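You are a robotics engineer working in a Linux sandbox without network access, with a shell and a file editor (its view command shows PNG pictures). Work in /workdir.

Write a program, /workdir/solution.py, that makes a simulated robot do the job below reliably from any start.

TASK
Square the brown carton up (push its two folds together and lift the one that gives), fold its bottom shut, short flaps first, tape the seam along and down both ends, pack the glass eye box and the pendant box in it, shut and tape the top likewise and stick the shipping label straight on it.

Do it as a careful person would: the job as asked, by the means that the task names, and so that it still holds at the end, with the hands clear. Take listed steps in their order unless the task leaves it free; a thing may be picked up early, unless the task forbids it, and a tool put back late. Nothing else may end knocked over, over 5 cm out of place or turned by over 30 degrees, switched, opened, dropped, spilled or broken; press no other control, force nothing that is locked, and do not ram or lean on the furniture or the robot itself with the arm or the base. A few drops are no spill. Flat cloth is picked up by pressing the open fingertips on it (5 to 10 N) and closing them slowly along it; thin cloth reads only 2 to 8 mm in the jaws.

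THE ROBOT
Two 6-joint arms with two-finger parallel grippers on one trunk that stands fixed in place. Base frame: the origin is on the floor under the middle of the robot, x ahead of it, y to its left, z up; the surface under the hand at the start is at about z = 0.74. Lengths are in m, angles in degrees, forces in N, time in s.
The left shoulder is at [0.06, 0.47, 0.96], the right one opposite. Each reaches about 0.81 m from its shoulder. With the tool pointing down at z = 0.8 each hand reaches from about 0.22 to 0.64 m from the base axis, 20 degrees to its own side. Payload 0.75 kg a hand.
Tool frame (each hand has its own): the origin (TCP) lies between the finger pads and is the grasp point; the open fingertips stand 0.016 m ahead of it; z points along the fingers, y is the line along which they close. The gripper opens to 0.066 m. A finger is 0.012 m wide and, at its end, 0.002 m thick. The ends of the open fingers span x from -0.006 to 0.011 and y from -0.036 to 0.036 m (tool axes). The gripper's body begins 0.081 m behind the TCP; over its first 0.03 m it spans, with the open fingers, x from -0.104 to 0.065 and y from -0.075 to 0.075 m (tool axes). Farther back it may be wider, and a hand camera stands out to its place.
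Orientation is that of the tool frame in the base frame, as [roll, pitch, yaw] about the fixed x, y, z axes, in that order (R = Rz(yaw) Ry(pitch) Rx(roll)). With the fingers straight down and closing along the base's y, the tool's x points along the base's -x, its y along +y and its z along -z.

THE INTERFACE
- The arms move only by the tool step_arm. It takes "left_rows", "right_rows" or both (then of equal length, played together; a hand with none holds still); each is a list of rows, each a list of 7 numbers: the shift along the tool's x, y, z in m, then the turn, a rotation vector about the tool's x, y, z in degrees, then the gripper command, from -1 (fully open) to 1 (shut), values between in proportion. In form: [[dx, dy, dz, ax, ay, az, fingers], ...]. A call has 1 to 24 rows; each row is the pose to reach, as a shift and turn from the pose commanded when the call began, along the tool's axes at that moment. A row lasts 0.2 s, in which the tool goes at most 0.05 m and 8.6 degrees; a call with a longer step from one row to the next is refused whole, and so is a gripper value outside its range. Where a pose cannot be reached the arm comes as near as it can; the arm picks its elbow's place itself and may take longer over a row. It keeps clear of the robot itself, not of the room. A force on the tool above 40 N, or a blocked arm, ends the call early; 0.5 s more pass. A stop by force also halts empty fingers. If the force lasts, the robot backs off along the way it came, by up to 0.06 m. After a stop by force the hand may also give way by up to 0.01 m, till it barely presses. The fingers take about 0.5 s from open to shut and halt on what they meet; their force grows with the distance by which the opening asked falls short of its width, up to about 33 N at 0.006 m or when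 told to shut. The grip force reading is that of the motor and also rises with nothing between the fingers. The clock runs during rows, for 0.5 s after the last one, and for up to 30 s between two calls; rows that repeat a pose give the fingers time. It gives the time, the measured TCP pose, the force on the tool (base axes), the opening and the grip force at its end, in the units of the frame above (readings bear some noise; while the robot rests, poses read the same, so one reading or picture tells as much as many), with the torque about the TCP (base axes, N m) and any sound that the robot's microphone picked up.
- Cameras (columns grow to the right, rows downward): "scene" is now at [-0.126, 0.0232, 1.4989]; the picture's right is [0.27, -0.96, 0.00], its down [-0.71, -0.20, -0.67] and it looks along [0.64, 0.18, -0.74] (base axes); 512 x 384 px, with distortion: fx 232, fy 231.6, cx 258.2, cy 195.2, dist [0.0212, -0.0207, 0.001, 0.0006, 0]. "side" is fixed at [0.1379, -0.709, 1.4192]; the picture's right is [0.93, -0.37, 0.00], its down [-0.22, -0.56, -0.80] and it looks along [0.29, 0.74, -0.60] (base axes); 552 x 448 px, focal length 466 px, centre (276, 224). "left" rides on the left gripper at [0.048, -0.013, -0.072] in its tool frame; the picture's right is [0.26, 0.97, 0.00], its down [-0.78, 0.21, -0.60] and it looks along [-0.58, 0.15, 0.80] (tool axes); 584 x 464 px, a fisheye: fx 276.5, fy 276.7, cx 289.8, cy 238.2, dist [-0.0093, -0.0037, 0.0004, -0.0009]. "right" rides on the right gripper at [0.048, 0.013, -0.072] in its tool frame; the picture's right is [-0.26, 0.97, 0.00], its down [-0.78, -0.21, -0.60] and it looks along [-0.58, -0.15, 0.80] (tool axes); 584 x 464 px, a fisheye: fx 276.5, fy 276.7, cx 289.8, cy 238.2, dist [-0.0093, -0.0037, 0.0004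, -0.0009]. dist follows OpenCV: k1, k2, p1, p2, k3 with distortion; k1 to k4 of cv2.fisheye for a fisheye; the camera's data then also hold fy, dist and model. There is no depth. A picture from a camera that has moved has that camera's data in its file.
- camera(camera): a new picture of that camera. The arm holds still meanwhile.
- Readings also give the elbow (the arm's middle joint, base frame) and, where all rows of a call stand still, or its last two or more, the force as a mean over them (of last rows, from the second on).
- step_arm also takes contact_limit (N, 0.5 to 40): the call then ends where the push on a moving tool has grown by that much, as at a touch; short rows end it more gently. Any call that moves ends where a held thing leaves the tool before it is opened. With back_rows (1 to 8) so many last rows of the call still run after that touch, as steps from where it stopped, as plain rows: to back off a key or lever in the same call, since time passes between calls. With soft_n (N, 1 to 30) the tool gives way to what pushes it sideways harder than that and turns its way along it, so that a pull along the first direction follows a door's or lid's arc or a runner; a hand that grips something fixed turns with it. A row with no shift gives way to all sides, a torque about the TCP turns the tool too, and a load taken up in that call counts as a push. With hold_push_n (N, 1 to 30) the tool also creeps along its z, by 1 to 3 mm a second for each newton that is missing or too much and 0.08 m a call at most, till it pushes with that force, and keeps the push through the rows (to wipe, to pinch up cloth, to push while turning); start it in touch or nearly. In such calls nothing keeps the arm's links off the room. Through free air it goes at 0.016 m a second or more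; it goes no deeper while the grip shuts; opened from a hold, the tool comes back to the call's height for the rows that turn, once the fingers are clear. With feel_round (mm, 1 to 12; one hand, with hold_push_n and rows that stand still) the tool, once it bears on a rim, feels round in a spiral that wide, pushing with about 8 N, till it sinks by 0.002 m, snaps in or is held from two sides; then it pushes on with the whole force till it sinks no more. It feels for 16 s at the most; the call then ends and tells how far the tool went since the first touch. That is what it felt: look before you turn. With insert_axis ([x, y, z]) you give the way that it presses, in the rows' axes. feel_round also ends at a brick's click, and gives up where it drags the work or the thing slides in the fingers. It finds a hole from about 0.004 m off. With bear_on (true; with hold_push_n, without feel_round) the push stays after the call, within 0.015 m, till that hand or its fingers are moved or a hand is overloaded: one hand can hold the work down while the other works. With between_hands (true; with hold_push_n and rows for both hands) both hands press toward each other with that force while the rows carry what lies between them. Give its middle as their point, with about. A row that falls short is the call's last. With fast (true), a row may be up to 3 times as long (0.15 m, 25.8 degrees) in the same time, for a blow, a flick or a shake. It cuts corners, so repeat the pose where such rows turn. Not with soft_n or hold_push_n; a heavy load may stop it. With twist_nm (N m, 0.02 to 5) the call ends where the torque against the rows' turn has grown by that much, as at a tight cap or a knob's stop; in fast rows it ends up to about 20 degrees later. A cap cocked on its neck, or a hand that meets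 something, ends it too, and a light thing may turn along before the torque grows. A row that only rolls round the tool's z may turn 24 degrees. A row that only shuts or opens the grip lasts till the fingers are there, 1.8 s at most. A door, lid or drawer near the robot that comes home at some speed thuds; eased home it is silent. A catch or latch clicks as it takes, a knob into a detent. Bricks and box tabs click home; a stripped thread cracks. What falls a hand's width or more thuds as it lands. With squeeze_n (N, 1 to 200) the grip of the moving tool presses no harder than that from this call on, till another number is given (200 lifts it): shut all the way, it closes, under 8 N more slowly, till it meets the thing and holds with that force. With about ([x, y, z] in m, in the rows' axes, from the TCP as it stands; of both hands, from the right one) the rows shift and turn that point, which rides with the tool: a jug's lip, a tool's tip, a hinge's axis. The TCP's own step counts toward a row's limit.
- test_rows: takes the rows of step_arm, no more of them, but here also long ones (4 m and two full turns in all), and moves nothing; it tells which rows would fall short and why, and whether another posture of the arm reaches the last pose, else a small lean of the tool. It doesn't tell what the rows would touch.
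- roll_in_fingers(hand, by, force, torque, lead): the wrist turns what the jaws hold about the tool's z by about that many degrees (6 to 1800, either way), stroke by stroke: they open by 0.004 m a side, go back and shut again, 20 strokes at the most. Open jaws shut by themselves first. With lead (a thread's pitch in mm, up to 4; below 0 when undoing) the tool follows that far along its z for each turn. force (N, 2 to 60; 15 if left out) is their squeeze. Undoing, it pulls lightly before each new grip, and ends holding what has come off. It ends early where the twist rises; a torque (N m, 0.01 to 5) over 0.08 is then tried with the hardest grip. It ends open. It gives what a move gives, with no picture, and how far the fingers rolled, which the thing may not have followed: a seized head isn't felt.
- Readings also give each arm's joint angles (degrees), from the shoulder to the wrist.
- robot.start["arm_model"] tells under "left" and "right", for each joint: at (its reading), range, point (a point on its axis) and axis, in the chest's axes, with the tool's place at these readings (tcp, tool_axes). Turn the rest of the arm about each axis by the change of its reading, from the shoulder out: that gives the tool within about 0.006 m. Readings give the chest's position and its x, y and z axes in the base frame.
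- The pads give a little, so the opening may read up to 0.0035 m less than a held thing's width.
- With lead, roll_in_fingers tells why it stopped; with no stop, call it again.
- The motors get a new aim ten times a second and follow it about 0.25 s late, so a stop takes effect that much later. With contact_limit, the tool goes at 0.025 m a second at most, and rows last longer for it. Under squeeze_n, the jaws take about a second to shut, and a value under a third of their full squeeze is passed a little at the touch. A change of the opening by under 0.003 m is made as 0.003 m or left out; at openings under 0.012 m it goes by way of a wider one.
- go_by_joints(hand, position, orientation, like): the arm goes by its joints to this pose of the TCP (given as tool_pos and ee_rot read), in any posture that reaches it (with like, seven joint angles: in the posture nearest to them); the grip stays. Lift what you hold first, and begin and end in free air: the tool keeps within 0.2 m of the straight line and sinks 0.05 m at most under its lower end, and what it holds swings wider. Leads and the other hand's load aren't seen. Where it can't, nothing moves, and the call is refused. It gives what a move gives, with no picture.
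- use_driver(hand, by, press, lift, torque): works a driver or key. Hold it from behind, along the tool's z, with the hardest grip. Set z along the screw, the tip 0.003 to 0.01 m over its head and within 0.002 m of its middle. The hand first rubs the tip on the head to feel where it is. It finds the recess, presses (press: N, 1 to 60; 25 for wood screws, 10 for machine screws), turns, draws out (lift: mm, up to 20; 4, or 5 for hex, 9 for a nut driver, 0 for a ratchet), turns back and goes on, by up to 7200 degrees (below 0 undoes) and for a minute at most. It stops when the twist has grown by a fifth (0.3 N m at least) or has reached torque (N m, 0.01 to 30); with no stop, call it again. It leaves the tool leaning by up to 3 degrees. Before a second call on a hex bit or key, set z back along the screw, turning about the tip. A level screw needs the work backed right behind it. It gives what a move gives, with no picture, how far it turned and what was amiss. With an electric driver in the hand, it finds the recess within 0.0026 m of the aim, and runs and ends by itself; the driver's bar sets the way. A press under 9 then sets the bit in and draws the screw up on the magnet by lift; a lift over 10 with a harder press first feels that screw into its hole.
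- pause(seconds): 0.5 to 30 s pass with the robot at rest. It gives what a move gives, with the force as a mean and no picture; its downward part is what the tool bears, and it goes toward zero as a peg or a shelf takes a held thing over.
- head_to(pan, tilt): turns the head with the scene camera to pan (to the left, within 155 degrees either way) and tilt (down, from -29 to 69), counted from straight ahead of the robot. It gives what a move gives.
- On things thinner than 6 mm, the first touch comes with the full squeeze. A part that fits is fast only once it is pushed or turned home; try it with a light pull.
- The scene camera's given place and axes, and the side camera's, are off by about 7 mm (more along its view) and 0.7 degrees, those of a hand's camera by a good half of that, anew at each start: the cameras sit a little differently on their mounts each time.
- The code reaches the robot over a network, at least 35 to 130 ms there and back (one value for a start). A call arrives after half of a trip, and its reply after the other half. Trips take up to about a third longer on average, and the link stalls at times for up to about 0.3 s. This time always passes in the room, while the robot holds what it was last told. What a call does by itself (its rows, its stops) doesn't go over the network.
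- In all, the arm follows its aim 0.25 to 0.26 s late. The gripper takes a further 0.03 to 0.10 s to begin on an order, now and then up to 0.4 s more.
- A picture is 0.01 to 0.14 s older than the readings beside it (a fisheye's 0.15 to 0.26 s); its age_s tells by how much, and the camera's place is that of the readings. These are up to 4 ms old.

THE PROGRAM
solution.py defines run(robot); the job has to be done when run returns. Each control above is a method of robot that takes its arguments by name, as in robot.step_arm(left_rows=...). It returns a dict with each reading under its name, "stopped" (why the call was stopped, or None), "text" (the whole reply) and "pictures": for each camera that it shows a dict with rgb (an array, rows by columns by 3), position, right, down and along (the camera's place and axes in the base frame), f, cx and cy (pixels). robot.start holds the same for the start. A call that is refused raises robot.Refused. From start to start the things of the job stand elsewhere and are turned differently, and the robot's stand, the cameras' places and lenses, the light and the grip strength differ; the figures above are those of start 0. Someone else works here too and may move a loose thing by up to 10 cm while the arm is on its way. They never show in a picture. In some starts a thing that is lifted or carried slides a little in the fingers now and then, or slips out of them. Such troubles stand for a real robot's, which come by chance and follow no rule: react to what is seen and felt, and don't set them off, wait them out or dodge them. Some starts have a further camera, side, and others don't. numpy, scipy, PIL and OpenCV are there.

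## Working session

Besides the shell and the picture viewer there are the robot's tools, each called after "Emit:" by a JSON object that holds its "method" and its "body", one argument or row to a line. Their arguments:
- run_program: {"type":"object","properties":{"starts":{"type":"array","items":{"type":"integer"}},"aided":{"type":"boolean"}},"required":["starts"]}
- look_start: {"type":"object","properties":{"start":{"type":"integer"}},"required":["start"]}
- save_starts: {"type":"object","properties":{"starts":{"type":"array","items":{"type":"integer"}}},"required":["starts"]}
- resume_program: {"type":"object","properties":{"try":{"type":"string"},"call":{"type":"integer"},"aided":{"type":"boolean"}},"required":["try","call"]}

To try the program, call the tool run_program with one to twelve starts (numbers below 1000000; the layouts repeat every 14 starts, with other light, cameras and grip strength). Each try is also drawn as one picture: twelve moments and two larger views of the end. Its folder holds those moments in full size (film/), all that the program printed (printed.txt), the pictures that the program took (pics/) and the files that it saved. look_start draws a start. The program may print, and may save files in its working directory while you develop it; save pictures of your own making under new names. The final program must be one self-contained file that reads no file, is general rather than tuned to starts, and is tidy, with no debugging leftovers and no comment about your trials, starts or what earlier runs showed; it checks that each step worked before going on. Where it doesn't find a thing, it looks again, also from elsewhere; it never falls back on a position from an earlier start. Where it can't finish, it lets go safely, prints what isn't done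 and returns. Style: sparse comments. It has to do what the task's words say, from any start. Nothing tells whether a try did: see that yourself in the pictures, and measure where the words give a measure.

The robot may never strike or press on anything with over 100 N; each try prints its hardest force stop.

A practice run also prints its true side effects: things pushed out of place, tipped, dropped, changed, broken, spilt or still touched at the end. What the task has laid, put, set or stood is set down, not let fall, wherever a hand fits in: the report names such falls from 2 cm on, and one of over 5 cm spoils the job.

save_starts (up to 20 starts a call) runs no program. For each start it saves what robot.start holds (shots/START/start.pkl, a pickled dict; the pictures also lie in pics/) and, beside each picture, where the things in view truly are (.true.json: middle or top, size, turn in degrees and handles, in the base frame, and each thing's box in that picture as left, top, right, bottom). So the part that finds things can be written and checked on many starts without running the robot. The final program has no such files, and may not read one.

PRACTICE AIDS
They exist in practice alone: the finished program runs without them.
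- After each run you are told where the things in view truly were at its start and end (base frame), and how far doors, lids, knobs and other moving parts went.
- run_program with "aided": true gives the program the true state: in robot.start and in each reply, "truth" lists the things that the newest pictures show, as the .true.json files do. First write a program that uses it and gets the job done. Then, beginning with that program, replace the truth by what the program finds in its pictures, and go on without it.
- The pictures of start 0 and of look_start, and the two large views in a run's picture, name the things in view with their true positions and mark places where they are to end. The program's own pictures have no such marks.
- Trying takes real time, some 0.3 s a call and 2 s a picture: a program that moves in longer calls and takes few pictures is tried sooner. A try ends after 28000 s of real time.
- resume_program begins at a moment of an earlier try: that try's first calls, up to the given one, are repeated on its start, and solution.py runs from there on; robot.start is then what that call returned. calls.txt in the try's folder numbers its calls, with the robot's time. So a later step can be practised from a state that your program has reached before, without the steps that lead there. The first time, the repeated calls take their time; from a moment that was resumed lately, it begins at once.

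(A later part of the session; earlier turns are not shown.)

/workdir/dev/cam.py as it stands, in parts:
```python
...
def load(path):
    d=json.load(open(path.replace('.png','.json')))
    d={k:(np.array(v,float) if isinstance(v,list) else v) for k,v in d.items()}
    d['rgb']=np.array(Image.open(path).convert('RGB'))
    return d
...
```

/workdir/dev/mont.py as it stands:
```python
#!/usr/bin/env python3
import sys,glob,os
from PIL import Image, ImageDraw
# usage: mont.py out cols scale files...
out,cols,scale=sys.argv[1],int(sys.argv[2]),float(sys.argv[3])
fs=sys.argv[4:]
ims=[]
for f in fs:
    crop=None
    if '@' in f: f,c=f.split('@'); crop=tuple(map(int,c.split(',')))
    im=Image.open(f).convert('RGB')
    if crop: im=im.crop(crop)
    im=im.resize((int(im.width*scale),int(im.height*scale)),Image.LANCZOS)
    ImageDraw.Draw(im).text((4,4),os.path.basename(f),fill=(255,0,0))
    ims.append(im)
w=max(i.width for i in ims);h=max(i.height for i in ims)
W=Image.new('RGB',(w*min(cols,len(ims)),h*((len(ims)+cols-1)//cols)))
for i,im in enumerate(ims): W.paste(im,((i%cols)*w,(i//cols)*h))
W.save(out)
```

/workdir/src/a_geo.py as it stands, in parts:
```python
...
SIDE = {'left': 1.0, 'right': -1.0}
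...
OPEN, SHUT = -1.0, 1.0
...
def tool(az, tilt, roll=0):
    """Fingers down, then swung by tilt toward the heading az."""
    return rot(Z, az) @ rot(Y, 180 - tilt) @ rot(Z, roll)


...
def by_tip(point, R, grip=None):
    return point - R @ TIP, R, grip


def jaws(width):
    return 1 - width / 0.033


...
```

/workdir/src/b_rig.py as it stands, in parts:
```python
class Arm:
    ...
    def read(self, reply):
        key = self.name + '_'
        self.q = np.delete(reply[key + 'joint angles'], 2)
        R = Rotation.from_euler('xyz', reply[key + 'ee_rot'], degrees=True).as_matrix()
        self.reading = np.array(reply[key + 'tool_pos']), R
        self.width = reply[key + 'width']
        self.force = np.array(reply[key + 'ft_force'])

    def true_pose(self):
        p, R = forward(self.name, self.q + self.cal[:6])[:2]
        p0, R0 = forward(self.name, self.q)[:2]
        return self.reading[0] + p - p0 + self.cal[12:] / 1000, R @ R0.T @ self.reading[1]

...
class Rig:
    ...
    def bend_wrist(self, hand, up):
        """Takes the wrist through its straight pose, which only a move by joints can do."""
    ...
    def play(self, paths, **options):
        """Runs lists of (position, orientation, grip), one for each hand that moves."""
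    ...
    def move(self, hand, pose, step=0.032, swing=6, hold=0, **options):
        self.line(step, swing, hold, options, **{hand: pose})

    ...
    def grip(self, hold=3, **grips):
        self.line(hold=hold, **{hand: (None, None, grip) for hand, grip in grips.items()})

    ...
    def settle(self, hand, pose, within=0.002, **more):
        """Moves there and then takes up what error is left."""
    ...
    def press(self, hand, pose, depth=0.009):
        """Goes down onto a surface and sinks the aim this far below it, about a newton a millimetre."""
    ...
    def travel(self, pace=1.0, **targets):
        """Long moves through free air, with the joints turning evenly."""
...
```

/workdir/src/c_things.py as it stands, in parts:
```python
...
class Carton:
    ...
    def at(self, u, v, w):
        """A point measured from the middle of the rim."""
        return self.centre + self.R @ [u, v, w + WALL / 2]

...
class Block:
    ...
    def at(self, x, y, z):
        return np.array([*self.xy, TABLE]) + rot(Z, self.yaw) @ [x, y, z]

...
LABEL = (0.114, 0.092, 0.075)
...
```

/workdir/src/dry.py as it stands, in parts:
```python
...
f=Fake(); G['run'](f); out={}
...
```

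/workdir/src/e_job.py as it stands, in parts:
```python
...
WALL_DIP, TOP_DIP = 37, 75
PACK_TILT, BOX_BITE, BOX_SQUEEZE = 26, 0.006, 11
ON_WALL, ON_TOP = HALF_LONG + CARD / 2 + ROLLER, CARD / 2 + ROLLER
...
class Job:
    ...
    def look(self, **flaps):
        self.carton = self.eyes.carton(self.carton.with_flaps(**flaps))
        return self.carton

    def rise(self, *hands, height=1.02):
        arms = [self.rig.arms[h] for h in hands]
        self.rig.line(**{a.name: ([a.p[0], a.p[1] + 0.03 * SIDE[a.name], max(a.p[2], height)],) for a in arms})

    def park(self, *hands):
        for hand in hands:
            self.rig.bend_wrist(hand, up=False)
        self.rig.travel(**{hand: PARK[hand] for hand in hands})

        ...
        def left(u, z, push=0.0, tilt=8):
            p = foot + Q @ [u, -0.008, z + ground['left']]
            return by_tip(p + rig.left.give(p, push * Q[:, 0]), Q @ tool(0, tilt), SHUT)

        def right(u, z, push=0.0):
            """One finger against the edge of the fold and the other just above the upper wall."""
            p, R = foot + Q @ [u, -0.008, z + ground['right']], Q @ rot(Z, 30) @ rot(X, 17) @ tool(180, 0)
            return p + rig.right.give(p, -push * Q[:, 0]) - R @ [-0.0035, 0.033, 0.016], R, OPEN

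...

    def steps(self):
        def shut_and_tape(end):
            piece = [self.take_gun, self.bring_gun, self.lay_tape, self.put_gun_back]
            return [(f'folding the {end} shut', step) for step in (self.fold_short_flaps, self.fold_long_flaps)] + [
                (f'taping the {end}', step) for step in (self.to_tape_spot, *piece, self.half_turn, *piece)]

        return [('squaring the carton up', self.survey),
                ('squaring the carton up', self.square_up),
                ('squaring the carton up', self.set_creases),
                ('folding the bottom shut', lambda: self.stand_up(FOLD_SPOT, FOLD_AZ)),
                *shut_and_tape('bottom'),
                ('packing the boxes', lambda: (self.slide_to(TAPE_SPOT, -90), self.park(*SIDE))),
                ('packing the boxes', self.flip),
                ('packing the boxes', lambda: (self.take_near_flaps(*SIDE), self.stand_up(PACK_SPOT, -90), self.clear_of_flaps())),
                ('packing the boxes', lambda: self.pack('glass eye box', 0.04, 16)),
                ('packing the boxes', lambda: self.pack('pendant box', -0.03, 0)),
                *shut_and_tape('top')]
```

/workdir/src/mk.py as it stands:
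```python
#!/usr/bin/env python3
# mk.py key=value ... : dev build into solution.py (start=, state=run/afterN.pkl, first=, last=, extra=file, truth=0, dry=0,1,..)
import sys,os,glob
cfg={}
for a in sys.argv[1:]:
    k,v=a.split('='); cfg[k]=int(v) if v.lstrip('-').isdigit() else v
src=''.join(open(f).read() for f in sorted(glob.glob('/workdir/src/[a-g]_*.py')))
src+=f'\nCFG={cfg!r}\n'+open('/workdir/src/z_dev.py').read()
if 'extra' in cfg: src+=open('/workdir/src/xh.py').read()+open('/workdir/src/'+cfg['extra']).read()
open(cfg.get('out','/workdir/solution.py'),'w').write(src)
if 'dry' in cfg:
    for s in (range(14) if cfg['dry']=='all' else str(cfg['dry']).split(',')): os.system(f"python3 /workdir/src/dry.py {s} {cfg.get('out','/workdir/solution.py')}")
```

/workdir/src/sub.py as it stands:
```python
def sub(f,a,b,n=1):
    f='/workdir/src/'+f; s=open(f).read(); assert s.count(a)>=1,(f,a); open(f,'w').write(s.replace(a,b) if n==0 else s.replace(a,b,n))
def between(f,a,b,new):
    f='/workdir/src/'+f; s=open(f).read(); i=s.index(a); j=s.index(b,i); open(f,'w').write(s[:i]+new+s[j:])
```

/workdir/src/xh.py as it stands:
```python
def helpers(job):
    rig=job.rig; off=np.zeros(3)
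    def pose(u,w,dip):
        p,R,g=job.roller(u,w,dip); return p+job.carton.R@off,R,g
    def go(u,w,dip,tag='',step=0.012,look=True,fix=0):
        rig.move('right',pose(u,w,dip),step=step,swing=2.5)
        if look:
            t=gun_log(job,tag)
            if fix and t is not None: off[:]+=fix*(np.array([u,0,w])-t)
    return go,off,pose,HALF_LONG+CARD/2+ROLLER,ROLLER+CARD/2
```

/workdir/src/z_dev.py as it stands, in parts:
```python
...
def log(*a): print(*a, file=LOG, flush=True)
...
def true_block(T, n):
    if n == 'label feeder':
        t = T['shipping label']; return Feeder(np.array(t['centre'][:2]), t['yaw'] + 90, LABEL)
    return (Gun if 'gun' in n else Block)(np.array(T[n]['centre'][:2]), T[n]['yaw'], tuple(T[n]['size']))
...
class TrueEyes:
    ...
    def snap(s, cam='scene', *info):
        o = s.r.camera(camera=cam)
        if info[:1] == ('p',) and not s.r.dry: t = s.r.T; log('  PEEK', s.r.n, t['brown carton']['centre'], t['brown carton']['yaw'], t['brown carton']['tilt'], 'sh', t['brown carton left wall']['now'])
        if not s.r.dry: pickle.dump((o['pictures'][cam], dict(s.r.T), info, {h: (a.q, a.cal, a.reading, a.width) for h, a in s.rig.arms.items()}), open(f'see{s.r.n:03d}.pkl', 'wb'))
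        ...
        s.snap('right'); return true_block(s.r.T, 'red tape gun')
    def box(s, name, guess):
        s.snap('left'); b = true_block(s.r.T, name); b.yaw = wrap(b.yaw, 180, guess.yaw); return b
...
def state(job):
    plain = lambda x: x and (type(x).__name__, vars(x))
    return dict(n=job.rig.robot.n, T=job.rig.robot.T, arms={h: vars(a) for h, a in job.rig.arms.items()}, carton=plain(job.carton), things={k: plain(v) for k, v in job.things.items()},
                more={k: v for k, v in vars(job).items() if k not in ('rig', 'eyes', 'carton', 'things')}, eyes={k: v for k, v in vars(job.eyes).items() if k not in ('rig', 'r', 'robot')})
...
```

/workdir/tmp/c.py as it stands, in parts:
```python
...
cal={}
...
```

```bash
cd /workdir/src; cat > x1.py <<'EOF'
def lab(job,tag,cam='side'):
    job.eyes.snap(cam); r=job.rig.robot; t=r.T['shipping label']; c=job.carton
    p,R=job.rig.left.true_pose()
    log('  LAB',r.n,tag,np.round(np.array(t['centre'])*1000),'in carton',np.round(c.R.T@(t['centre']-c.at(0,0,0))*1000),'in hand',np.round(R.T@(t['centre']-p)*1000),t['size'],t['yaw'],t['tilt'],t['foot_top_z'])
def extra(job):
    rig=job.rig; job.rise('right'); job.park(*SIDE); f=job.things['feeder']
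    rig.bend_wrist('left',True)
    def g(back,z,grip): return f.at(-0.057-back,0,0.075+z),tool(f.yaw,73,-90),grip
    o=jaws(0.022)
    rig.travel(left=g(0.05,0.12,o)); rig.move('left',g(0.045,0.008,o)); lab(job,'near','left')
    rig.settle('left',g(0.03,0.006,o)); rig.settle('left',g(0.001,0.003,o),step=0.006); lab(job,'in'); lab(job,'in','left')
    rig.grip(hold=4,left=SHUT); lab(job,'shut')
    rig.move('left',g(0.006,0.02,SHUT),step=0.005); lab(job,'up')
    rig.move('left',g(0.04,0.05,SHUT),step=0.008); lab(job,'up2')
    rig.move('left',g(0.12,0.10,SHUT),step=0.01); lab(job,'out'); lab(job,'out','left'); lab(job,'out','scene')
    pickle.dump(dict(state(job),step=99),open('held.pkl','wb')); log('SAVED held',rig.robot.n)
EOF
python3 mk.py start=0 state=088_start0/after32.pkl first=99 extra=x1.py dry=0 cc=1
```

```text
[0] calls 587 t 371 
  : L feeder=1@578
```

Emit:
{"method": "resume_program", "body": {
  "try": "088_start0",
  "call": 560,
  "aided": true
}}

```text
start 0: the program ran to its end; ended at 989 s after 24 calls; force stops 0; side effects: parcel label is still touched; picture: runs/090_start0/film.png
truly, at the start (base frame, m): brown carton middle [0.412, -0.028, 0.742], turned -90.0 degrees; glass eye box middle [0.297, 0.156, 0.765], turned -52.0 degrees; brown carton inside top [0.375, -0.028, 0.836], turned -90.0 degrees; pendant box middle [0.402, 0.206, 0.76], turned 94.0 degrees; shipping label middle [0.51, 0.18, 0.815], turned -90.0 degrees; brown carton left bottom flap middle [0.326, -0.015, 0.749], turned to 0.0 degrees (shut 90.0, open 0.0); brown carton front bottom flap middle [0.322, -0.028, 0.742], turned to 0.0 degrees (shut 90.0, open 0.0); brown carton left wall middle [0.412, -0.015, 0.749], turned to 2.0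 degrees (shut 90.0, open 0.0); brown carton back bottom flap middle [0.322, -0.212, 0.752], turned to 0.0 degrees (shut 90.0, open 0.0); brown carton back wall middle [0.412, -0.212, 0.752], turned to 178.0 degrees (shut 90.0, open 0.0); brown carton right bottom flap middle [0.326, -0.225, 0.745], turned to -0.0 degrees (shut 90.0, open 0.0); brown carton left top flap middle [0.498, -0.015, 0.749], turned to 0.0 degrees (shut 90.0, open 0.0); brown carton front top flap middle [0.502, -0.028, 0.742], turned to 0.0 degrees (shut 90.0, open 0.0); brown carton right wall middle [0.412, -0.225, 0.745], turned to 2.0 degrees (shut 90.0, open 0.0); brown carton back top flap middle [0.502, -0.212, 0.752], turned to 0.0 degrees (shut 90.0, open 0.0); brown carton right top flap middle [0.498, -0.225, 0.745], turned to -0.0 degrees (shut 90.0, open 0.0)
truly, at the end (base frame, m): brown carton middle [0.448, -0.008, 0.785], turned -44.0 degrees; shipping label middle [0.385, 0.181, 0.888], turned -90.0 degrees; brown carton left wall middle [0.307, -0.003, 0.785], turned to 89.0 degrees (shut 90.0, open 0.0); brown carton left top flap middle [0.341, -0.035, 0.824], turned to 90.0 degrees (shut 90.0, open 0.0); label feeder middle [0.536, 0.18, 0.777], turned -90.0 degrees; brown carton front top flap middle [0.416, -0.042, 0.828], turned to 90.2 degrees (shut 90.0, open 0.0); brown carton back top flap middle [0.352, -0.112, 0.828], turned to 90.1 degrees (shut 90.0, open 0.0); brown carton back wall middle [0.319, -0.146, 0.785], turned to 91.0 degrees (shut 90.0, open 0.0); brown carton right top flap middle [0.426, -0.119, 0.824], turned to 90.0 degrees (shut 90.0, open 0.0); red tape gun middle [0.48, -0.421, 0.769], turned 7.0 degrees; brown carton right wall middle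 [0.461, -0.151, 0.785], turned to 89.0 degrees (shut 90.0, open 0.0)
truly, parts that move: brown carton left bottom flap turns from 90 (shut) to 0 (open) degrees: 0 at the start, 0 to 0 on the way, 0 at the end; brown carton front bottom flap turns from 90 (shut) to 0 (open) degrees: 0 at the start, 0 to 0 on the way, 0 at the end; brown carton left wall turns from 90 (shut) to 0 (open) degrees: 2 at the start, 2 to 89 on the way, 89 at the end; brown carton back bottom flap turns from 90 (shut) to 0 (open) degrees: 0 at the start, 0 to 0 on the way, 0 at the end; brown carton back wall turns from 90 (shut) to 0 (open) degrees: 178 at the start, 91 to 178 on the way, 91 at the end; brown carton right bottom flap turns from 90 (shut) to 0 (open) degrees: -0 at the start, -0 to -0 on the way, -0 at the end; brown carton left top flap turns from 90 (shut) to 0 (open) degrees: 0 at the start, 0 to 90 on the way, 90 at the end; brown carton front top flap turns from 90 (shut) to 0 (open) degrees: 0 at the start, 0 to 90.2 on the way, 90.2 at the end
```

```bash
cd /workdir; W=170 ./lg | tail -28; d=$(ls -dt runs/*/ | head -1); python3 dev/mont.py tmp/m.png 3 1.6 $(for f in $d/pics/*side.png; do echo $f@90,20,340,220; done) $(ls $d/pics/*left.png | tail -1)@170,120,420,320
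```

```text
/workdir/runs/090_start0/
561 961s r(418,-470,1020) e1,-1,-2 r0 F0,0,-1 w51.6  
562 964s l(300,330,1050) e-2,2,1 r0 F3,-2,0 w65.9 r(300,-330,1050) e-1,0,0 r0 F2,2,1 w65.6  
563 966s l(471,279,1125) e-3,2,-5 r1 F0,-1,2 w65.9  
565 972s l(403,180,935) e-1,0,0 r0 F1,1,2 w21.9  
566 974s l(408,180,823) e1,-3,1 r1 F0,2,2 w21.9  
  LAB 567 near [510. 180. 815.] in carton [-87. 273. -17.] in hand [ -2. -21.  99.] [0.092, 0.114, 0.0] -90.0 0 [0.814, 0.816]
568 975s l(423,180,821) e2,-2,0 r1 F-2,3,2 w21.9  
569 976s l(422,182,821) e1,-1,-2 r0 F0,-1,0 w21.9  
570 977s l(422,181,823) e1,0,-2 r0 F0,-1,-4 w21.9  
571 979s l(452,180,818) e1,-2,0 r1 F-3,3,2 w21.9  
572 980s l(451,182,818) e0,-1,-1 r0 F0,-1,1 w21.9  
  LAB 573 in [510. 180. 815.] in carton [-87. 273. -17.] in hand [  1. -16.  57.] [0.092, 0.114, 0.0] -90.0 0 [0.814, 0.816]
  LAB 574 in [510. 180. 815.] in carton [-87. 273. -17.] in hand [  1. -16.  57.] [0.092, 0.114, 0.0] -90.0 0 [0.814, 0.816]
575 982s l(451,182,818) e1,0,5 r1 F-6,4,12 w0.0  
  LAB 576 shut [510. 180. 820.] in carton [-87. 273. -12.] in hand [  1. -13.  57.] [0.092, 0.114, 0.0] -90.0 0 [0.815, 0.825]
577 984s l(447,180,835) e0,0,-2 r0 F2,-2,-5 w0.0  
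  LAB 578 up [505. 179. 825.] in carton [-90. 268.  -7.] in hand [  2. -10.  58.] [0.092, 0.114, 0.0] -90.0 10 [0.815, 0.835]
579 986s l(413,180,865) e0,0,-2 r1 F2,-2,-3 w0.0  
  LAB 580 up2 [466. 178. 840.] in carton [-118.  241.    8.] in hand [ 2.  6. 57.] [0.092, 0.114, 0.0] -90.0 29 [0.815, 0.865]
581 988s l(333,180,915) e0,1,-2 r0 F1,-3,-3 w0.0  
  LAB 582 out [385. 181. 888.] in carton [-178.  187.   56.] in hand [ 1.  9. 57.] [0.092, 0.114, 0.0] -90.0 32 [0.861, 0.915]
  LAB 583 out [385. 181. 888.] in carton [-178.  187.   56.] in hand [ 1.  9. 57.] [0.092, 0.114, 0.0] -90.0 32 [0.861, 0.915]
  LAB 584 out [385. 181. 888.] in carton [-178.  187.   56.] in hand [ 1.  9. 57.] [0.092, 0.114, 0.0] -90.0 32 [0.861, 0.915]
SAVED held 584
```

View /workdir/tmp/m.png

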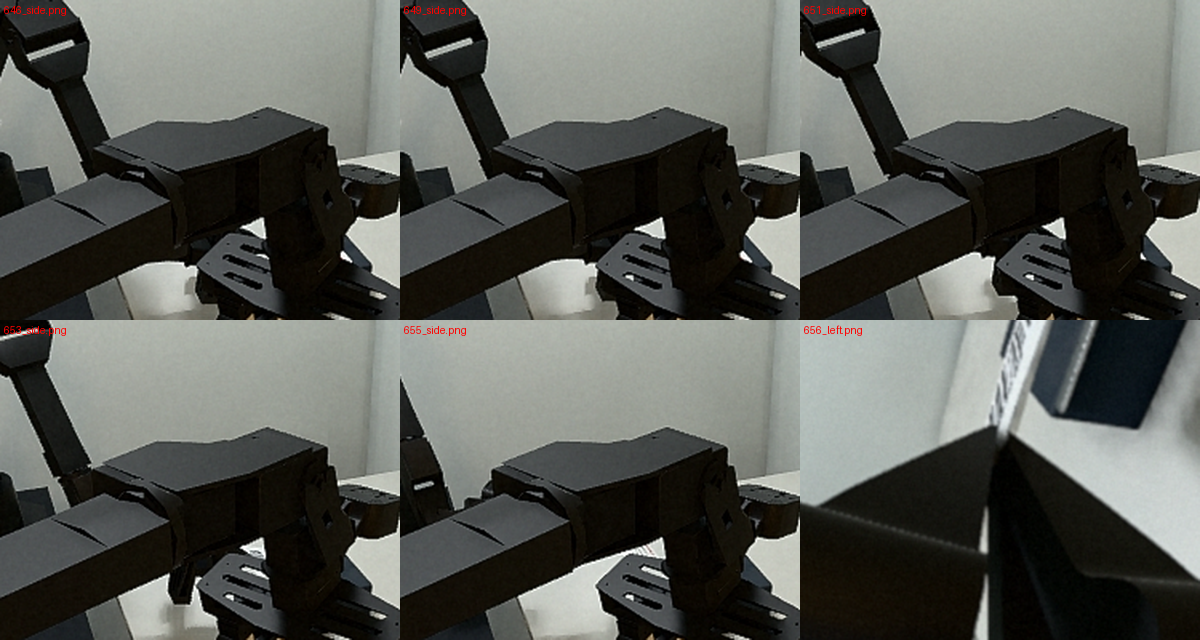

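```bash
cd /workdir/src; cat > x1.py <<'EOF'
def lab(job,tag,cam='scene'):
    job.eyes.snap(cam); r=job.rig.robot; t=r.T['shipping label']; c=job.carton
    p,R=job.rig.left.true_pose()
    log('  LAB',r.n,tag,'in carton',np.round(c.R.T@(t['centre']-c.at(0,0,0))*1000),t['size'],t['yaw'],t['tilt'],t['foot_top_z'],'carton',r.T['brown carton']['centre'],r.T['brown carton']['yaw'])
def extra(job):
    rig=job.rig; c=job.carton; V=-0.04
    def g(h,tilt,grip=SHUT,back=0): return c.at(0.057-np.sqrt(0.114**2-min(h,0.06)**2)-back,V,h+0.002),c.R@tool(0,tilt,-90),grip
    def pr(u,v,h,grip=OPEN): return by_tip(c.at(u,v,h),c.R@tool(90,8),grip)
    rig.move('left',(rig.left.p+0.06*Z,)); rig.travel(left=g(0.13,73)); rig.settle('left',g(0.07,73)); lab(job,'over')
    rig.play({'left':[g(h,73) for h in np.linspace(0.07,0.04,7)]}); lab(job,'40')
    rig.play({'left':[g(h,np.interp(h,(0.008,0.04),(62,73))) for h in np.linspace(0.04,0.01,8)]}); lab(job,'10')
    rig.travel(right=pr(0.03,V,0.06,jaws(0.03))); rig.move('right',pr(0.025,V,0.015,jaws(0.03))); rig.press('right',pr(0.025,V,-0.003,jaws(0.03)),0.007); lab(job,'pressed'); lab(job,'pressed','right')
    rig.grip(left=jaws(0.014)); lab(job,'open')
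    rig.move('left',g(0.014,62,jaws(0.014),0.02),step=0.004); lab(job,'back'); rig.move('left',g(0.03,62,jaws(0.014),0.06),step=0.008); lab(job,'back'); lab(job,'back','right')
    rig.move('left',g(0.12,62,jaws(0.014),0.12))
    rig.move('right',pr(0.025,V,0.015,jaws(0.03))); lab(job,'free'); rig.move('right',pr(0.0,V,0.08)); lab(job,'free','right')
    pickle.dump(dict(state(job),step=99),open('laid.pkl','wb')); log('SAVED laid',rig.robot.n)
EOF
python3 mk.py start=0 state=090_start0/held.pkl first=99 extra=x1.py dry=0 cc=1
```

```text
[0] calls 614 t 384 
  : hands=11@605, L platform=-0@607
```

Emit:
{"method": "resume_program", "body": {
  "try": "090_start0",
  "call": 584,
  "aided": true
}}

```text
start 0: the program ran to its end; ended at 1017 s after 29 calls; force stops 0; side effects: none; picture: runs/091_start0/film.png
truly, at the start (base frame, m): brown carton middle [0.412, -0.028, 0.742], turned -90.0 degrees; glass eye box middle [0.297, 0.156, 0.765], turned -52.0 degrees; brown carton inside top [0.375, -0.028, 0.836], turned -90.0 degrees; pendant box middle [0.402, 0.206, 0.76], turned 94.0 degrees; shipping label middle [0.51, 0.18, 0.815], turned -90.0 degrees; brown carton left bottom flap middle [0.326, -0.015, 0.749], turned to 0.0 degrees (shut 90.0, open 0.0); brown carton front bottom flap middle [0.322, -0.028, 0.742], turned to 0.0 degrees (shut 90.0, open 0.0); brown carton left wall middle [0.412, -0.015, 0.749], turned to 2.0 degrees (shut 90.0, open 0.0); brown carton back bottom flap middle [0.322, -0.212, 0.752], turned to 0.0 degrees (shut 90.0, open 0.0); brown carton back wall middle [0.412, -0.212, 0.752], turned to 178.0 degrees (shut 90.0, open 0.0); brown carton right bottom flap middle [0.326, -0.225, 0.745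], turned to -0.0 degrees (shut 90.0, open 0.0); brown carton left top flap middle [0.498, -0.015, 0.749], turned to 0.0 degrees (shut 90.0, open 0.0); brown carton front top flap middle [0.502, -0.028, 0.742], turned to 0.0 degrees (shut 90.0, open 0.0); brown carton right wall middle [0.412, -0.225, 0.745], turned to 2.0 degrees (shut 90.0, open 0.0); brown carton back top flap middle [0.502, -0.212, 0.752], turned to 0.0 degrees (shut 90.0, open 0.0); brown carton right top flap middle [0.498, -0.225, 0.745], turned to -0.0 degrees (shut 90.0, open 0.0)
truly, at the end (base frame, m): brown carton middle [0.448, -0.007, 0.785], turned -44.0 degrees; shipping label middle [0.353, -0.108, 0.83], turned -134.0 degrees; brown carton back top flap middle [0.352, -0.111, 0.828], turned to 90.1 degrees (shut 90.0, open 0.0); brown carton right top flap middle [0.426, -0.119, 0.824], turned to 89.9 degrees (shut 90.0, open 0.0); brown carton left top flap middle [0.341, -0.034, 0.824], turned to 89.9 degrees (shut 90.0, open 0.0); brown carton front top flap middle [0.416, -0.041, 0.828], turned to 90.1 degrees (shut 90.0, open 0.0); brown carton back wall middle [0.319, -0.145, 0.785], turned to 91.0 degrees (shut 90.0, open 0.0); brown carton right wall middle [0.461, -0.151, 0.785], turned to 89.0 degrees (shut 90.0, open 0.0); brown carton left wall middle [0.307, -0.002, 0.785], turned to 89.0 degrees (shut 90.0, open 0.0); label feeder middle [0.536, 0.18, 0.777], turned -90.0 degrees; red tape gun middle [0.48, -0.421, 0.769], turned 7.0 degrees
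truly, parts that move: brown carton left bottom flap turns from 90 (shut) to 0 (open) degrees: 0 at the start, 0 to 0 on the way, 0 at the end; brown carton front bottom flap turns from 90 (shut) to 0 (open) degrees: 0 at the start, 0 to 0 on the way, 0 at the end; brown carton left wall turns from 90 (shut) to 0 (open) degrees: 2 at the start, 2 to 89 on the way, 89 at the end; brown carton back bottom flap turns from 90 (shut) to 0 (open) degrees: 0 at the start, 0 to 0 on the way, 0 at the end; brown carton back wall turns from 90 (shut) to 0 (open) degrees: 178 at the start, 91 to 178 on the way, 91 at the end; brown carton right bottom flap turns from 90 (shut) to 0 (open) degrees: -0 at the start, -0 to -0 on the way, -0 at the end; brown carton left top flap turns from 90 (shut) to 0 (open) degrees: 0 at the start, 0 to 90 on the way, 89.9 at the end; brown carton front top flap turns from 90 (shut) to 0 (open) degrees: 0 at the start, 0 to 90.2 on the way, 90.1 at the end
```

```bash
cd /workdir; W=170 ./lg | tail -34; d=$(ls -dt runs/*/ | head -1); python3 dev/mont.py tmp/m.png 4 2 $(for f in $d/pics/*scene.png; do echo $f@245,165,395,290; done); python3 dev/mont.py tmp/m2.png 3 0.7 $d/pics/*right.png
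```

```text
/workdir/runs/091_start0/
585 990s l(333,180,975) e0,-1,2 r0 F0,-1,-2 w0.0  
586 992s l(327,-78,964) e-2,-1,-4 r0 F-1,3,0 w0.0  
587 993s l(327,-78,904) e1,1,-2 r0 F0,0,1 w0.0  
588 994s l(327,-79,906) e2,2,-4 r1 F-1,1,-2 w0.0  
589 995s l(326,-80,908) e0,0,-3 r0 F-1,-1,-2 w0.0  
590 996s l(327,-79,907) e0,-1,-1 r0 F1,-4,-3 w0.0  
  LAB 591 over in carton [ 10. -44.  48.] [0.092, 0.114, 0.0] -134.0 32 [0.852, 0.907] carton [0.448, -0.008, 0.785] -44.0
592 999s l(320,-71,874) e0,0,-2 r0 F2,-1,2 w0.0  
  LAB 593 40 in carton [  3. -41.  19.] [0.092, 0.114, 0.0] -134.0 25 [0.83, 0.873] carton [0.448, -0.008, 0.785] -44.0
594 1001s l(316,-67,844) e0,-3,3 r0 F-2,6,6 w0.0  
  LAB 595 10 in carton [  1. -44.   7.] [0.092, 0.114, 0.0] -134.0 1 [0.83, 0.847] carton [0.448, -0.008, 0.785] -44.0
596 1004s r(378,-126,908) e2,-1,0 r0 F-3,-3,0 w29.7  
597 1004s r(374,-123,863) e0,-1,1 r0 F0,1,2 w29.7  
598 1006s r(374,-123,845) e0,0,5 r0 F-2,-2,9 w29.7  
599 1007s r(374,-123,843) e1,0,7 r1 F-3,-4,14 w29.4  
  LAB 600 pressed in carton [  1. -44.   7.] [0.092, 0.114, 0.0] -134.0 0 [0.83, 0.847] carton [0.448, -0.008, 0.785] -44.0
  LAB 601 pressed in carton [  1. -44.   7.] [0.092, 0.114, 0.0] -134.0 0 [0.83, 0.847] carton [0.448, -0.008, 0.785] -44.0
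602 1009s l(316,-67,844) e1,-3,3 r0 F1,1,-1 w14.0  
  LAB 603 open in carton [ -1. -44.   3.] [0.092, 0.114, 0.0] -134.0 0 [0.83, 0.841] carton [0.448, -0.007, 0.785] -44.0
604 1011s l(301,-53,848) e0,2,-3 r1 F1,-4,-3 w14.0  
  LAB 605 back in carton [ -1. -44.  -1.] [0.092, 0.114, 0.0] -134.0 0 [0.83, 0.833] carton [0.448, -0.007, 0.785] -44.0
606 1013s l(275,-28,864) e0,1,-2 r1 F1,-4,-3 w14.0  
  LAB 607 back in carton [ -1. -44.  -1.] [0.092, 0.114, 0.0] -134.0 0 [0.83, 0.833] carton [0.448, -0.007, 0.785] -44.0
  LAB 608 back in carton [ -1. -44.  -1.] [0.092, 0.114, 0.0] -134.0 0 [0.83, 0.833] carton [0.448, -0.007, 0.785] -44.0
609 1015s l(241,5,954) e-1,1,-1 r0 F1,-4,-1 w14.0  
610 1016s r(374,-123,863) e0,1,0 r0 F0,0,-2 w29.7  
  LAB 611 free in carton [ -1. -44.  -2.] [0.092, 0.114, 0.0] -134.0 0 [0.83, 0.83] carton [0.448, -0.007, 0.785] -44.0
612 1017s r(356,-106,928) e0,1,-1 r1 F0,1,-3 w65.6  
  LAB 613 free in carton [ -1. -44.  -2.] [0.092, 0.114, 0.0] -134.0 0 [0.83, 0.83] carton [0.448, -0.007, 0.785] -44.0
SAVED laid 613
```

View /workdir/tmp/m.png

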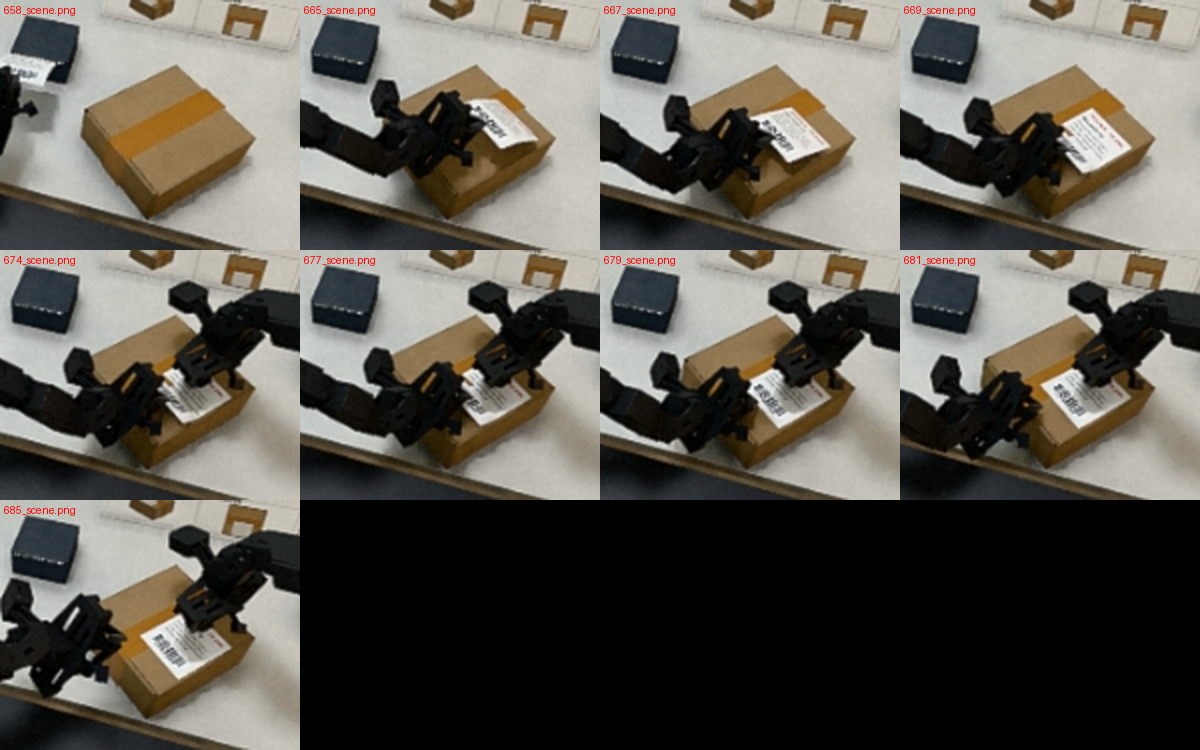

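View /workdir/tmp/m2.png

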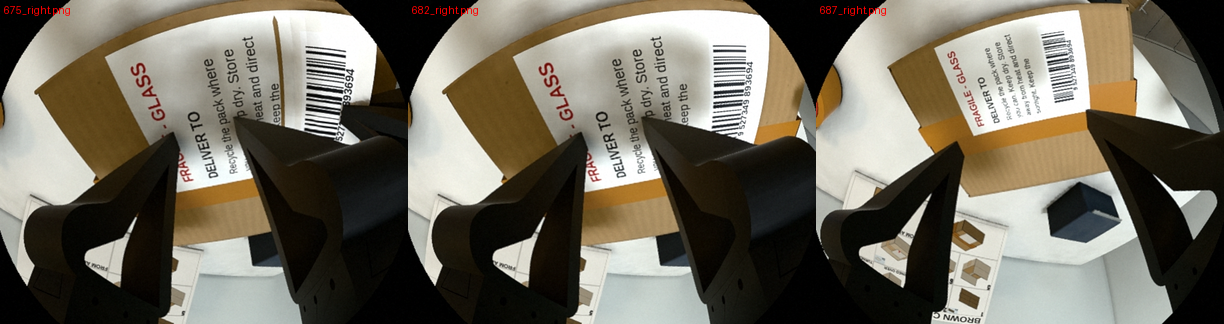

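```bash
cd /workdir/src; cat > /tmp/ed.py <<'EOF'
exec(open('/workdir/src/sub.py').read())
sub('e_job.py',"    def steps(self):",'''    # ------------------------------------------------------------ labelling

    def take_label(self):
        """Pinches the end of the label that sticks out of the feeder and peels it off."""
        rig, feeder = self.rig, self.things['feeder']

        def pinch(back, lift, grip=jaws(0.022)):
            return feeder.at(-LABEL[0] / 2 - back, 0, LABEL[2] + lift), tool(feeder.yaw, 73, -90), grip

        self.rise('right')
        self.park(*SIDE)
        feeder = self.things['feeder'] = self.eyes.feeder(feeder)
        rig.bend_wrist('left', up=True)
        rig.travel(left=pinch(0.04, 0.12))
        rig.settle('left', pinch(0.035, 0.007))
        rig.settle('left', pinch(0.001, 0.004), step=0.006)
        rig.grip(hold=4, left=SHUT)
        rig.move('left', pinch(0.006, 0.02, SHUT), step=0.005)
        rig.move('left', pinch(0.04, 0.05, SHUT), step=0.008)
        rig.move('left', pinch(0.07, 0.15, SHUT), step=0.012)

    def stick_label(self):
        """Lays the label along the far flap, free end first, and presses it down all over."""
        rig, carton, length = self.rig, self.look(), LABEL[0]

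        def holding(height, grip=SHUT, back=0.0):
            u = length / 2 - np.sqrt(length ** 2 - min(height, 0.06) ** 2) - back
            tilt = 62 if grip != SHUT else np.interp(height, (0.008, 0.04), (62, 73))
            return carton.at(u, LABEL_ASIDE, height + 0.002), carton.R @ tool(0, tilt, -90), grip

        def pressing(u, height, aside=0.0):
            return by_tip(carton.at(u, LABEL_ASIDE + aside, height), carton.R @ tool(90, 10), jaws(0.022))

        rig.travel(left=holding(0.13))
        rig.settle('left', holding(0.07))
        rig.play({'left': [holding(height) for height in np.linspace(0.07, 0.01, 15)]})
        rig.travel(right=pressing(0.032, 0.06))
        rig.move('right', pressing(0.032, 0.015))
        rig.press('right', pressing(0.032, -0.003), 0.007)
        ajar = jaws(0.014)
        rig.grip(left=ajar)
        rig.move('left', holding(0.014, ajar, 0.02), step=0.004)
        rig.move('left', holding(0.03, ajar, 0.05), step=0.008)
        rig.move('left', holding(0.16, ajar, 0.07))
        self.park('left')
        depth = (rig.right.p - pressing(0, 0)[0])[2]
        spots = [(u, aside) for aside in (0, -0.028, 0.028) for u in (0.034, 0, -0.034)]
        rig.play({'right': [pressing(u, height, aside) for u, aside in spots
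                            for height in (0.012, 0.012, 0.002, depth, depth, depth, 0.002, 0.012)]})
        self.rise('right')
        self.park('right')
        self.look()

    def steps(self):''')
sub('e_job.py',"                *shut_and_tape('top')]","""                *shut_and_tape('top'),
                ('sticking the label on', self.take_label),
                ('sticking the label on', self.stick_label)]""")
sub('e_job.py',"PACK_TILT, BOX_BITE","LABEL_ASIDE = 0.042\nPACK_TILT, BOX_BITE")
sub('z_dev.py',"    def box(s, name","    def feeder(s, guess): return true_block(s.r.T, 'label feeder')\n    def box(s, name")
EOF
python3 /tmp/ed.py; python3 mk.py start=0 state=088_start0/after32.pkl dry=0 cc=1; cd ..; cat dev/fit0.py dev/e1.py | cut -c1-220; cat tmp/c.py | cut -c1-200 | head -30; python3 -c "
import pickle,numpy as np
np.set_printoptions(precision=1,suppress=True,linewidth=170)
for s,c in pickle.load(open('dev/cal.pkl','rb')).items():
    for h,v in c.items(): print(s,h,v)"
```

```text
[0] calls 602 t 416 
  33:take_label: L feeder=2@574 
  34:stick_label: hands=13@590, R ROWLONG=-1@597
import sys; sys.path.insert(0,'/workdir/dev')
from cam import *
from core0 import *
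from scipy.ndimage import map_coordinates, gaussian_filter1d
L,W,H,T,FL=0.21,0.184,0.086,0.0035,0.094
def panels(theta=90,bot=(0,0,0,0),top=(0,0,0,0)):
    # order front, left, back, right ; frame: x right->left, y front->back, z bottom->top, origin box centre when square
    d=np.array([-np.cos(np.radians(theta)),np.sin(np.radians(theta)),0])
    a=np.array([-L/2,-W/2,0]); b=np.array([L/2,-W/2,0])
    C=[a,b,b+W*d,a+W*d]; out=[]
    for i in range(4):
        p,q=C[i],C[(i+1)%4]; e=unit(q-p); n=np.cross(e,Z); ln=np.linalg.norm(q-p); m=(p+q)/2+n*T/2
        out.append((m,np.c_[e,Z,n],np.array([ln/2,H/2,T/2])))
        for s,ang in((-1,bot[i]),(1,top[i])):
            u=s*Z*np.cos(np.radians(ang))-n*np.sin(np.radians(ang))
            h=m+s*Z*(H/2-(0.004 if i%2 else 0))
            out.append((h+u*FL/2,np.c_[e,u,np.cross(e,u)],np.array([ln/2-0.003,FL/2,T/2])))
    return out
def place(B,R,t): return [(R@c+t,R@A,h) for c,A,h in B]
def cast(B,o,d):
    best=np.full(len(d),np.inf); ident=np.full(len(d),-1)
    for i,(c,A,h) in enumerate(B):
        oo=(o-c)@A; dd=d@A; dd=np.where(np.abs(dd)<1e-9,1e-9,dd)
        t1=(-h-oo)/dd; t2=(h-oo)/dd; lo=np.minimum(t1,t2); hi=np.maximum(t1,t2).min(1); tn=lo.max(1)
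        ok=(tn<hi)&(tn>0)&(tn<best); best[ok]=tn[ok]; ident[ok]=i
    return ident,best
def samples(B,step=0.01):
    out=[]
    for i,(c,A,h) in enumerate(B):
        for k in range(3):
            n=int(2*h[k]/step)
            if n<1: continue
            for s1 in(-1,1):
                for s2 in(-1,1):
                    for t in (np.arange(n)+0.5)/n*2-1:
                        l=np.zeros(3); l[k]=t; l[(k+1)%3]=s1; l[(k+2)%3]=s2
                        out.append((i,k,*l))
    return np.array(out)
def points(B,S):
    c=np.array([b[0] for b in B]);A=np.array([b[1] for b in B]);h=np.array([b[2] for b in B]); i=S[:,0].astype(int)
    return c[i]+np.einsum('nij,nj->ni',A[i],h[i]*S[:,2:]), A[i,:,S[:,1].astype(int)]
def brown(rgb):
    f=cv2.GaussianBlur(rgb.astype(np.float32),(0,0),0.7)
    return (f[...,0]-f[...,2])/(f.sum(2)+20), f.mean(2)
def outline(c,R,t,B,S):
    P,D=points(B,S); uv=project(c,P,R,t); tg=project(c,P+D*1e-3,R,t)-uv; tg/=np.linalg.norm(tg,axis=1,keepdims=True)+1e-9
    n=np.c_[-tg[:,1],tg[:,0]]
    a,_=cast(B,t,ray(c,uv+0.3*n,R)); b,_=cast(B,t,ray(c,uv-0.3*n,R))
    n[a>=0]*=-1
    far,_=cast(B,t,ray(c,uv+6*n,R))
    h,w=c['rgb'].shape[:2]
    ok=((a<0)!=(b<0))&(far<0)&(uv[:,0]>3)&(uv[:,0]<w-4)&(uv[:,1]>3)&(uv[:,1]<h-4)
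    return ok,uv,n
def measure(c,uv,n,rng):
    if 'br' not in c: c['br'],c['lum']=brown(c['rgb'])
    s=np.arange(-rng-4,rng+4.1,0.5); g=uv[:,None]+n[:,None]*s[None,:,None]
    f=map_coordinates(c['br'],[g[...,1],g[...,0]],order=1,mode='nearest'); l=map_coordinates(c['lum'],[g[...,1],g[...,0]],order=1,mode='nearest')
    d=-gaussian_filter1d(f,2,axis=1,order=1)*2
    from scipy.ndimage import minimum_filter1d
    d[minimum_filter1d(l,13,axis=1)<45]=0
    d[:,:8]=0;d[:,-8:]=0
    k=d.argmax(1); i=np.arange(len(k)); k=np.clip(k,1,len(s)-2)
    y0,y1,y2=d[i,k-1],d[i,k],d[i,k+1]
    off=s[k]+0.5*np.clip(0.5*(y0-y2)/(y0-2*y1+y2-1e-9),-1,1)
    return off,(y1>0.02)&(y0>0)&(y2>0)
def flat_pose(T_):
    c=T_['brown carton']; ex=-rot(Z,c['yaw'])@X
    R=np.c_[ex,Z,np.cross(ex,Z)]
    return R,np.array([*c['centre'][:2],0.74+T+W/2])
def pnp(c,B,pivot,x=None,ranges=(40,30,20,12,8,5,3,3)):
    from scipy.optimize import least_squares
    S=samples(B); P,_=points(B,S); R0=axes(c); t0=c['position']
    def cam(x):
        Q=Rot.from_rotvec(x[:3],degrees=True).as_matrix(); return Q@R0, pivot+Q@(t0-pivot)+x[3:]/1000
    x=np.zeros(6) if x is None else x
    for r in ranges:
        ok,uv,n=outline(c,*cam(x),B,S); uv,n,Q=uv[ok],n[ok],P[ok]
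        off,good=measure(c,uv,n,r); tgt=(uv+n*off[:,None])[good]; n=n[good]; Q=Q[good]
        f=lambda x:np.r_[((project(c,Q,*cam(x))-tgt)*n).sum(1),x[:3]/10,x[3:]/(3 if r>10 else 30)]
        sol=least_squares(f,x,loss='cauchy',f_scale=max(r/6,0.5)); x=sol.x
    res=f(x)[:-6]; cov=np.linalg.inv(sol.jac.T@sol.jac)
    return x,len(res),np.median(np.abs(res)),np.sqrt(np.diag(cov))*0.5,cam(x)
def run(robot):
    import os
    print(os.getcwd(), os.path.exists('/workdir/dev/core0.py'))
    b=Bot(robot); b.v=False
    T=b.truth(); c=np.array(T['brown carton']['centre']); a=T['brown carton']['yaw']
    c=c+rot(Z,a)@[0.092,0,0]
    rng=np.random.default_rng(1); data=[]
    b.go(left=([0.3,0.35,1.05],DOWN),right=([0.3,-0.35,1.05],DOWN))
    data.append(('scene',b.look('scene'),b.o))
    for h in ('right','left'):
        s=SIDE[h]; k=0
        while k<16:
            tilt=rng.uniform(0,75); az=rng.uniform(-30,120)*-s; roll=rng.uniform(-150,150)
            R=rot(Z,az)@rot(Y,-tilt)@DOWN@rot(Z,roll)
            al=R@[-0.58,0.15*s,0.8]
            if al[2]>-0.55: continue
            cam=c-al*rng.uniform(0.25,0.36)+rng.normal(0,0.04,3)
            p=cam-R@[0.048,-0.013*s,-0.072]
            q=ik(h,p,R)
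            if margin(q)<8 or p[2]<0.90 or p[0]>0.55 or p[0]<0.25 or abs(q[4])<15 or abs(q[3])>100: continue
            # check straight path
            ok=True; qq=b.q(h)
            for pp,RR,g in b.line(h,p,R,-1,30):
                q2=ik(h,pp,RR,qq)
                if margin(q2)<3 or np.abs(q2-qq).max()>20: ok=False;break
                qq=q2
            if not ok: continue
            b.move(h,p,R,hold=1); k+=1
            data.append((h,b.look(h),{k_:v for k_,v in b.o.items() if k_ not in('truth','pictures')},p,R))
            print(h,qq.round(0),b.q(h),((b.pos(h)-p)*1000).round(1),rv(b.ori(h)@R.T).round(1))
        b.move(h,b.p[h]+[0,0,0.03])
        robot.go_by_joints(hand=h,position=[0.3,0.35*s,1.05],orientation=[180,0,180],like=[30,0,0,90,0,90,30])
    pickle.dump((T,data),open('cal.pkl','wb'))
import sys; sys.path.insert(0,'/workdir/dev')
from fit0 import *
np.set_printoptions(precision=1,suppress=True,linewidth=200)
allr=pickle.load(open('/workdir/tmp/cal_res.pkl','rb'))
def jac(h,q):
    p,R,e,w=fk(h,q); J=np.zeros((6,6))
    for i in range(6):
        q2=q.copy(); q2[i]+=0.01; p2,R2,_,_=fk(h,q2); J[:3,i]=rv(R2@R.T)/0.01; J[3:,i]=(p2-p)*1000/0.01
    return J,p,R,e,w
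cal={}
for s,res in allr.items():
    for hand in ('right','left'):
        A=[];y=[]
        for h,q,x,sd,n,r in res:
            if h!=hand or r>0.4 or sd[3:].max()>2: continue
            J,p,R,e,w=jac(h,q); c=R@[0.048,-0.013*SIDE[h],-0.072]
            M=np.zeros((6,6)); M[:3,:3]=R; M[3:,3:]=R
            for k in range(3): M[3:,k]=np.cross(R[:,k],-c)*np.radians(1)*1000
            A.append(np.hstack([J,M,np.r_[np.zeros((3,3)),np.eye(3)]])); y.append(x)
        pr=np.array([5]*6+[0.4]*3+[4]*3+[10]*3)
        A=np.array(A);y=np.array(y);w=np.ones(len(y)); Wt=np.array([1/0.3]*3+[1/1.3]*3)
        for it in range(15):
            WW=w[:,None]*Wt
            sol=np.linalg.lstsq(np.r_[(A*WW[...,None]).reshape(-1,15),np.diag(1/pr)],np.r_[(y*WW).ravel(),np.zeros(15)],rcond=None)[0]
            r=(A@sol-y); w=1/np.sqrt(1+((r*Wt)**2).mean(1)/2)
        print(s,hand,sol,w.min())
        cal.setdefault(s,{})[hand]=sol
pickle.dump(cal,open('/workdir/dev/cal.pkl','wb'))
0 right [-0.3 -0.7  0.3  1.8 -2.5  4.6  0.1 -0.2  0.  -3.8 -2.9  5.8 -8.6 -1.  -0.1]
0 left [-0.5  0.1 -0.7  1.3  0.2 -2.9 -0.  -0.3  0.   2.7  1.2 -2.3 -4.2 -0.6 -4.6]
1 right [ 1.6  0.3 -0.7 -6.3  0.2 -1.7  0.1 -0.3 -0.  -0.6  1.2 -1.  -7.1  5.7 -1.6]
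1 left [-0.7  0.1 -0.2  3.1 -1.7 -0.6 -0.3 -0.5  0.  -0.1 -0.3 -4.8 -2.7  3.9  0.2]
3 right [-0.9 -1.2  0.1  3.4  0.9  1.2 -0.   0.2  0.  -3.6 -5.1 -1.6  2.2 -2.9 -7.8]
3 left [-0.6  0.2 -0.6  0.7 -0.5 -1.6  0.   0.1  0.   3.4 -1.6 -2.7 -6.2 -0.1 -1.1]
```

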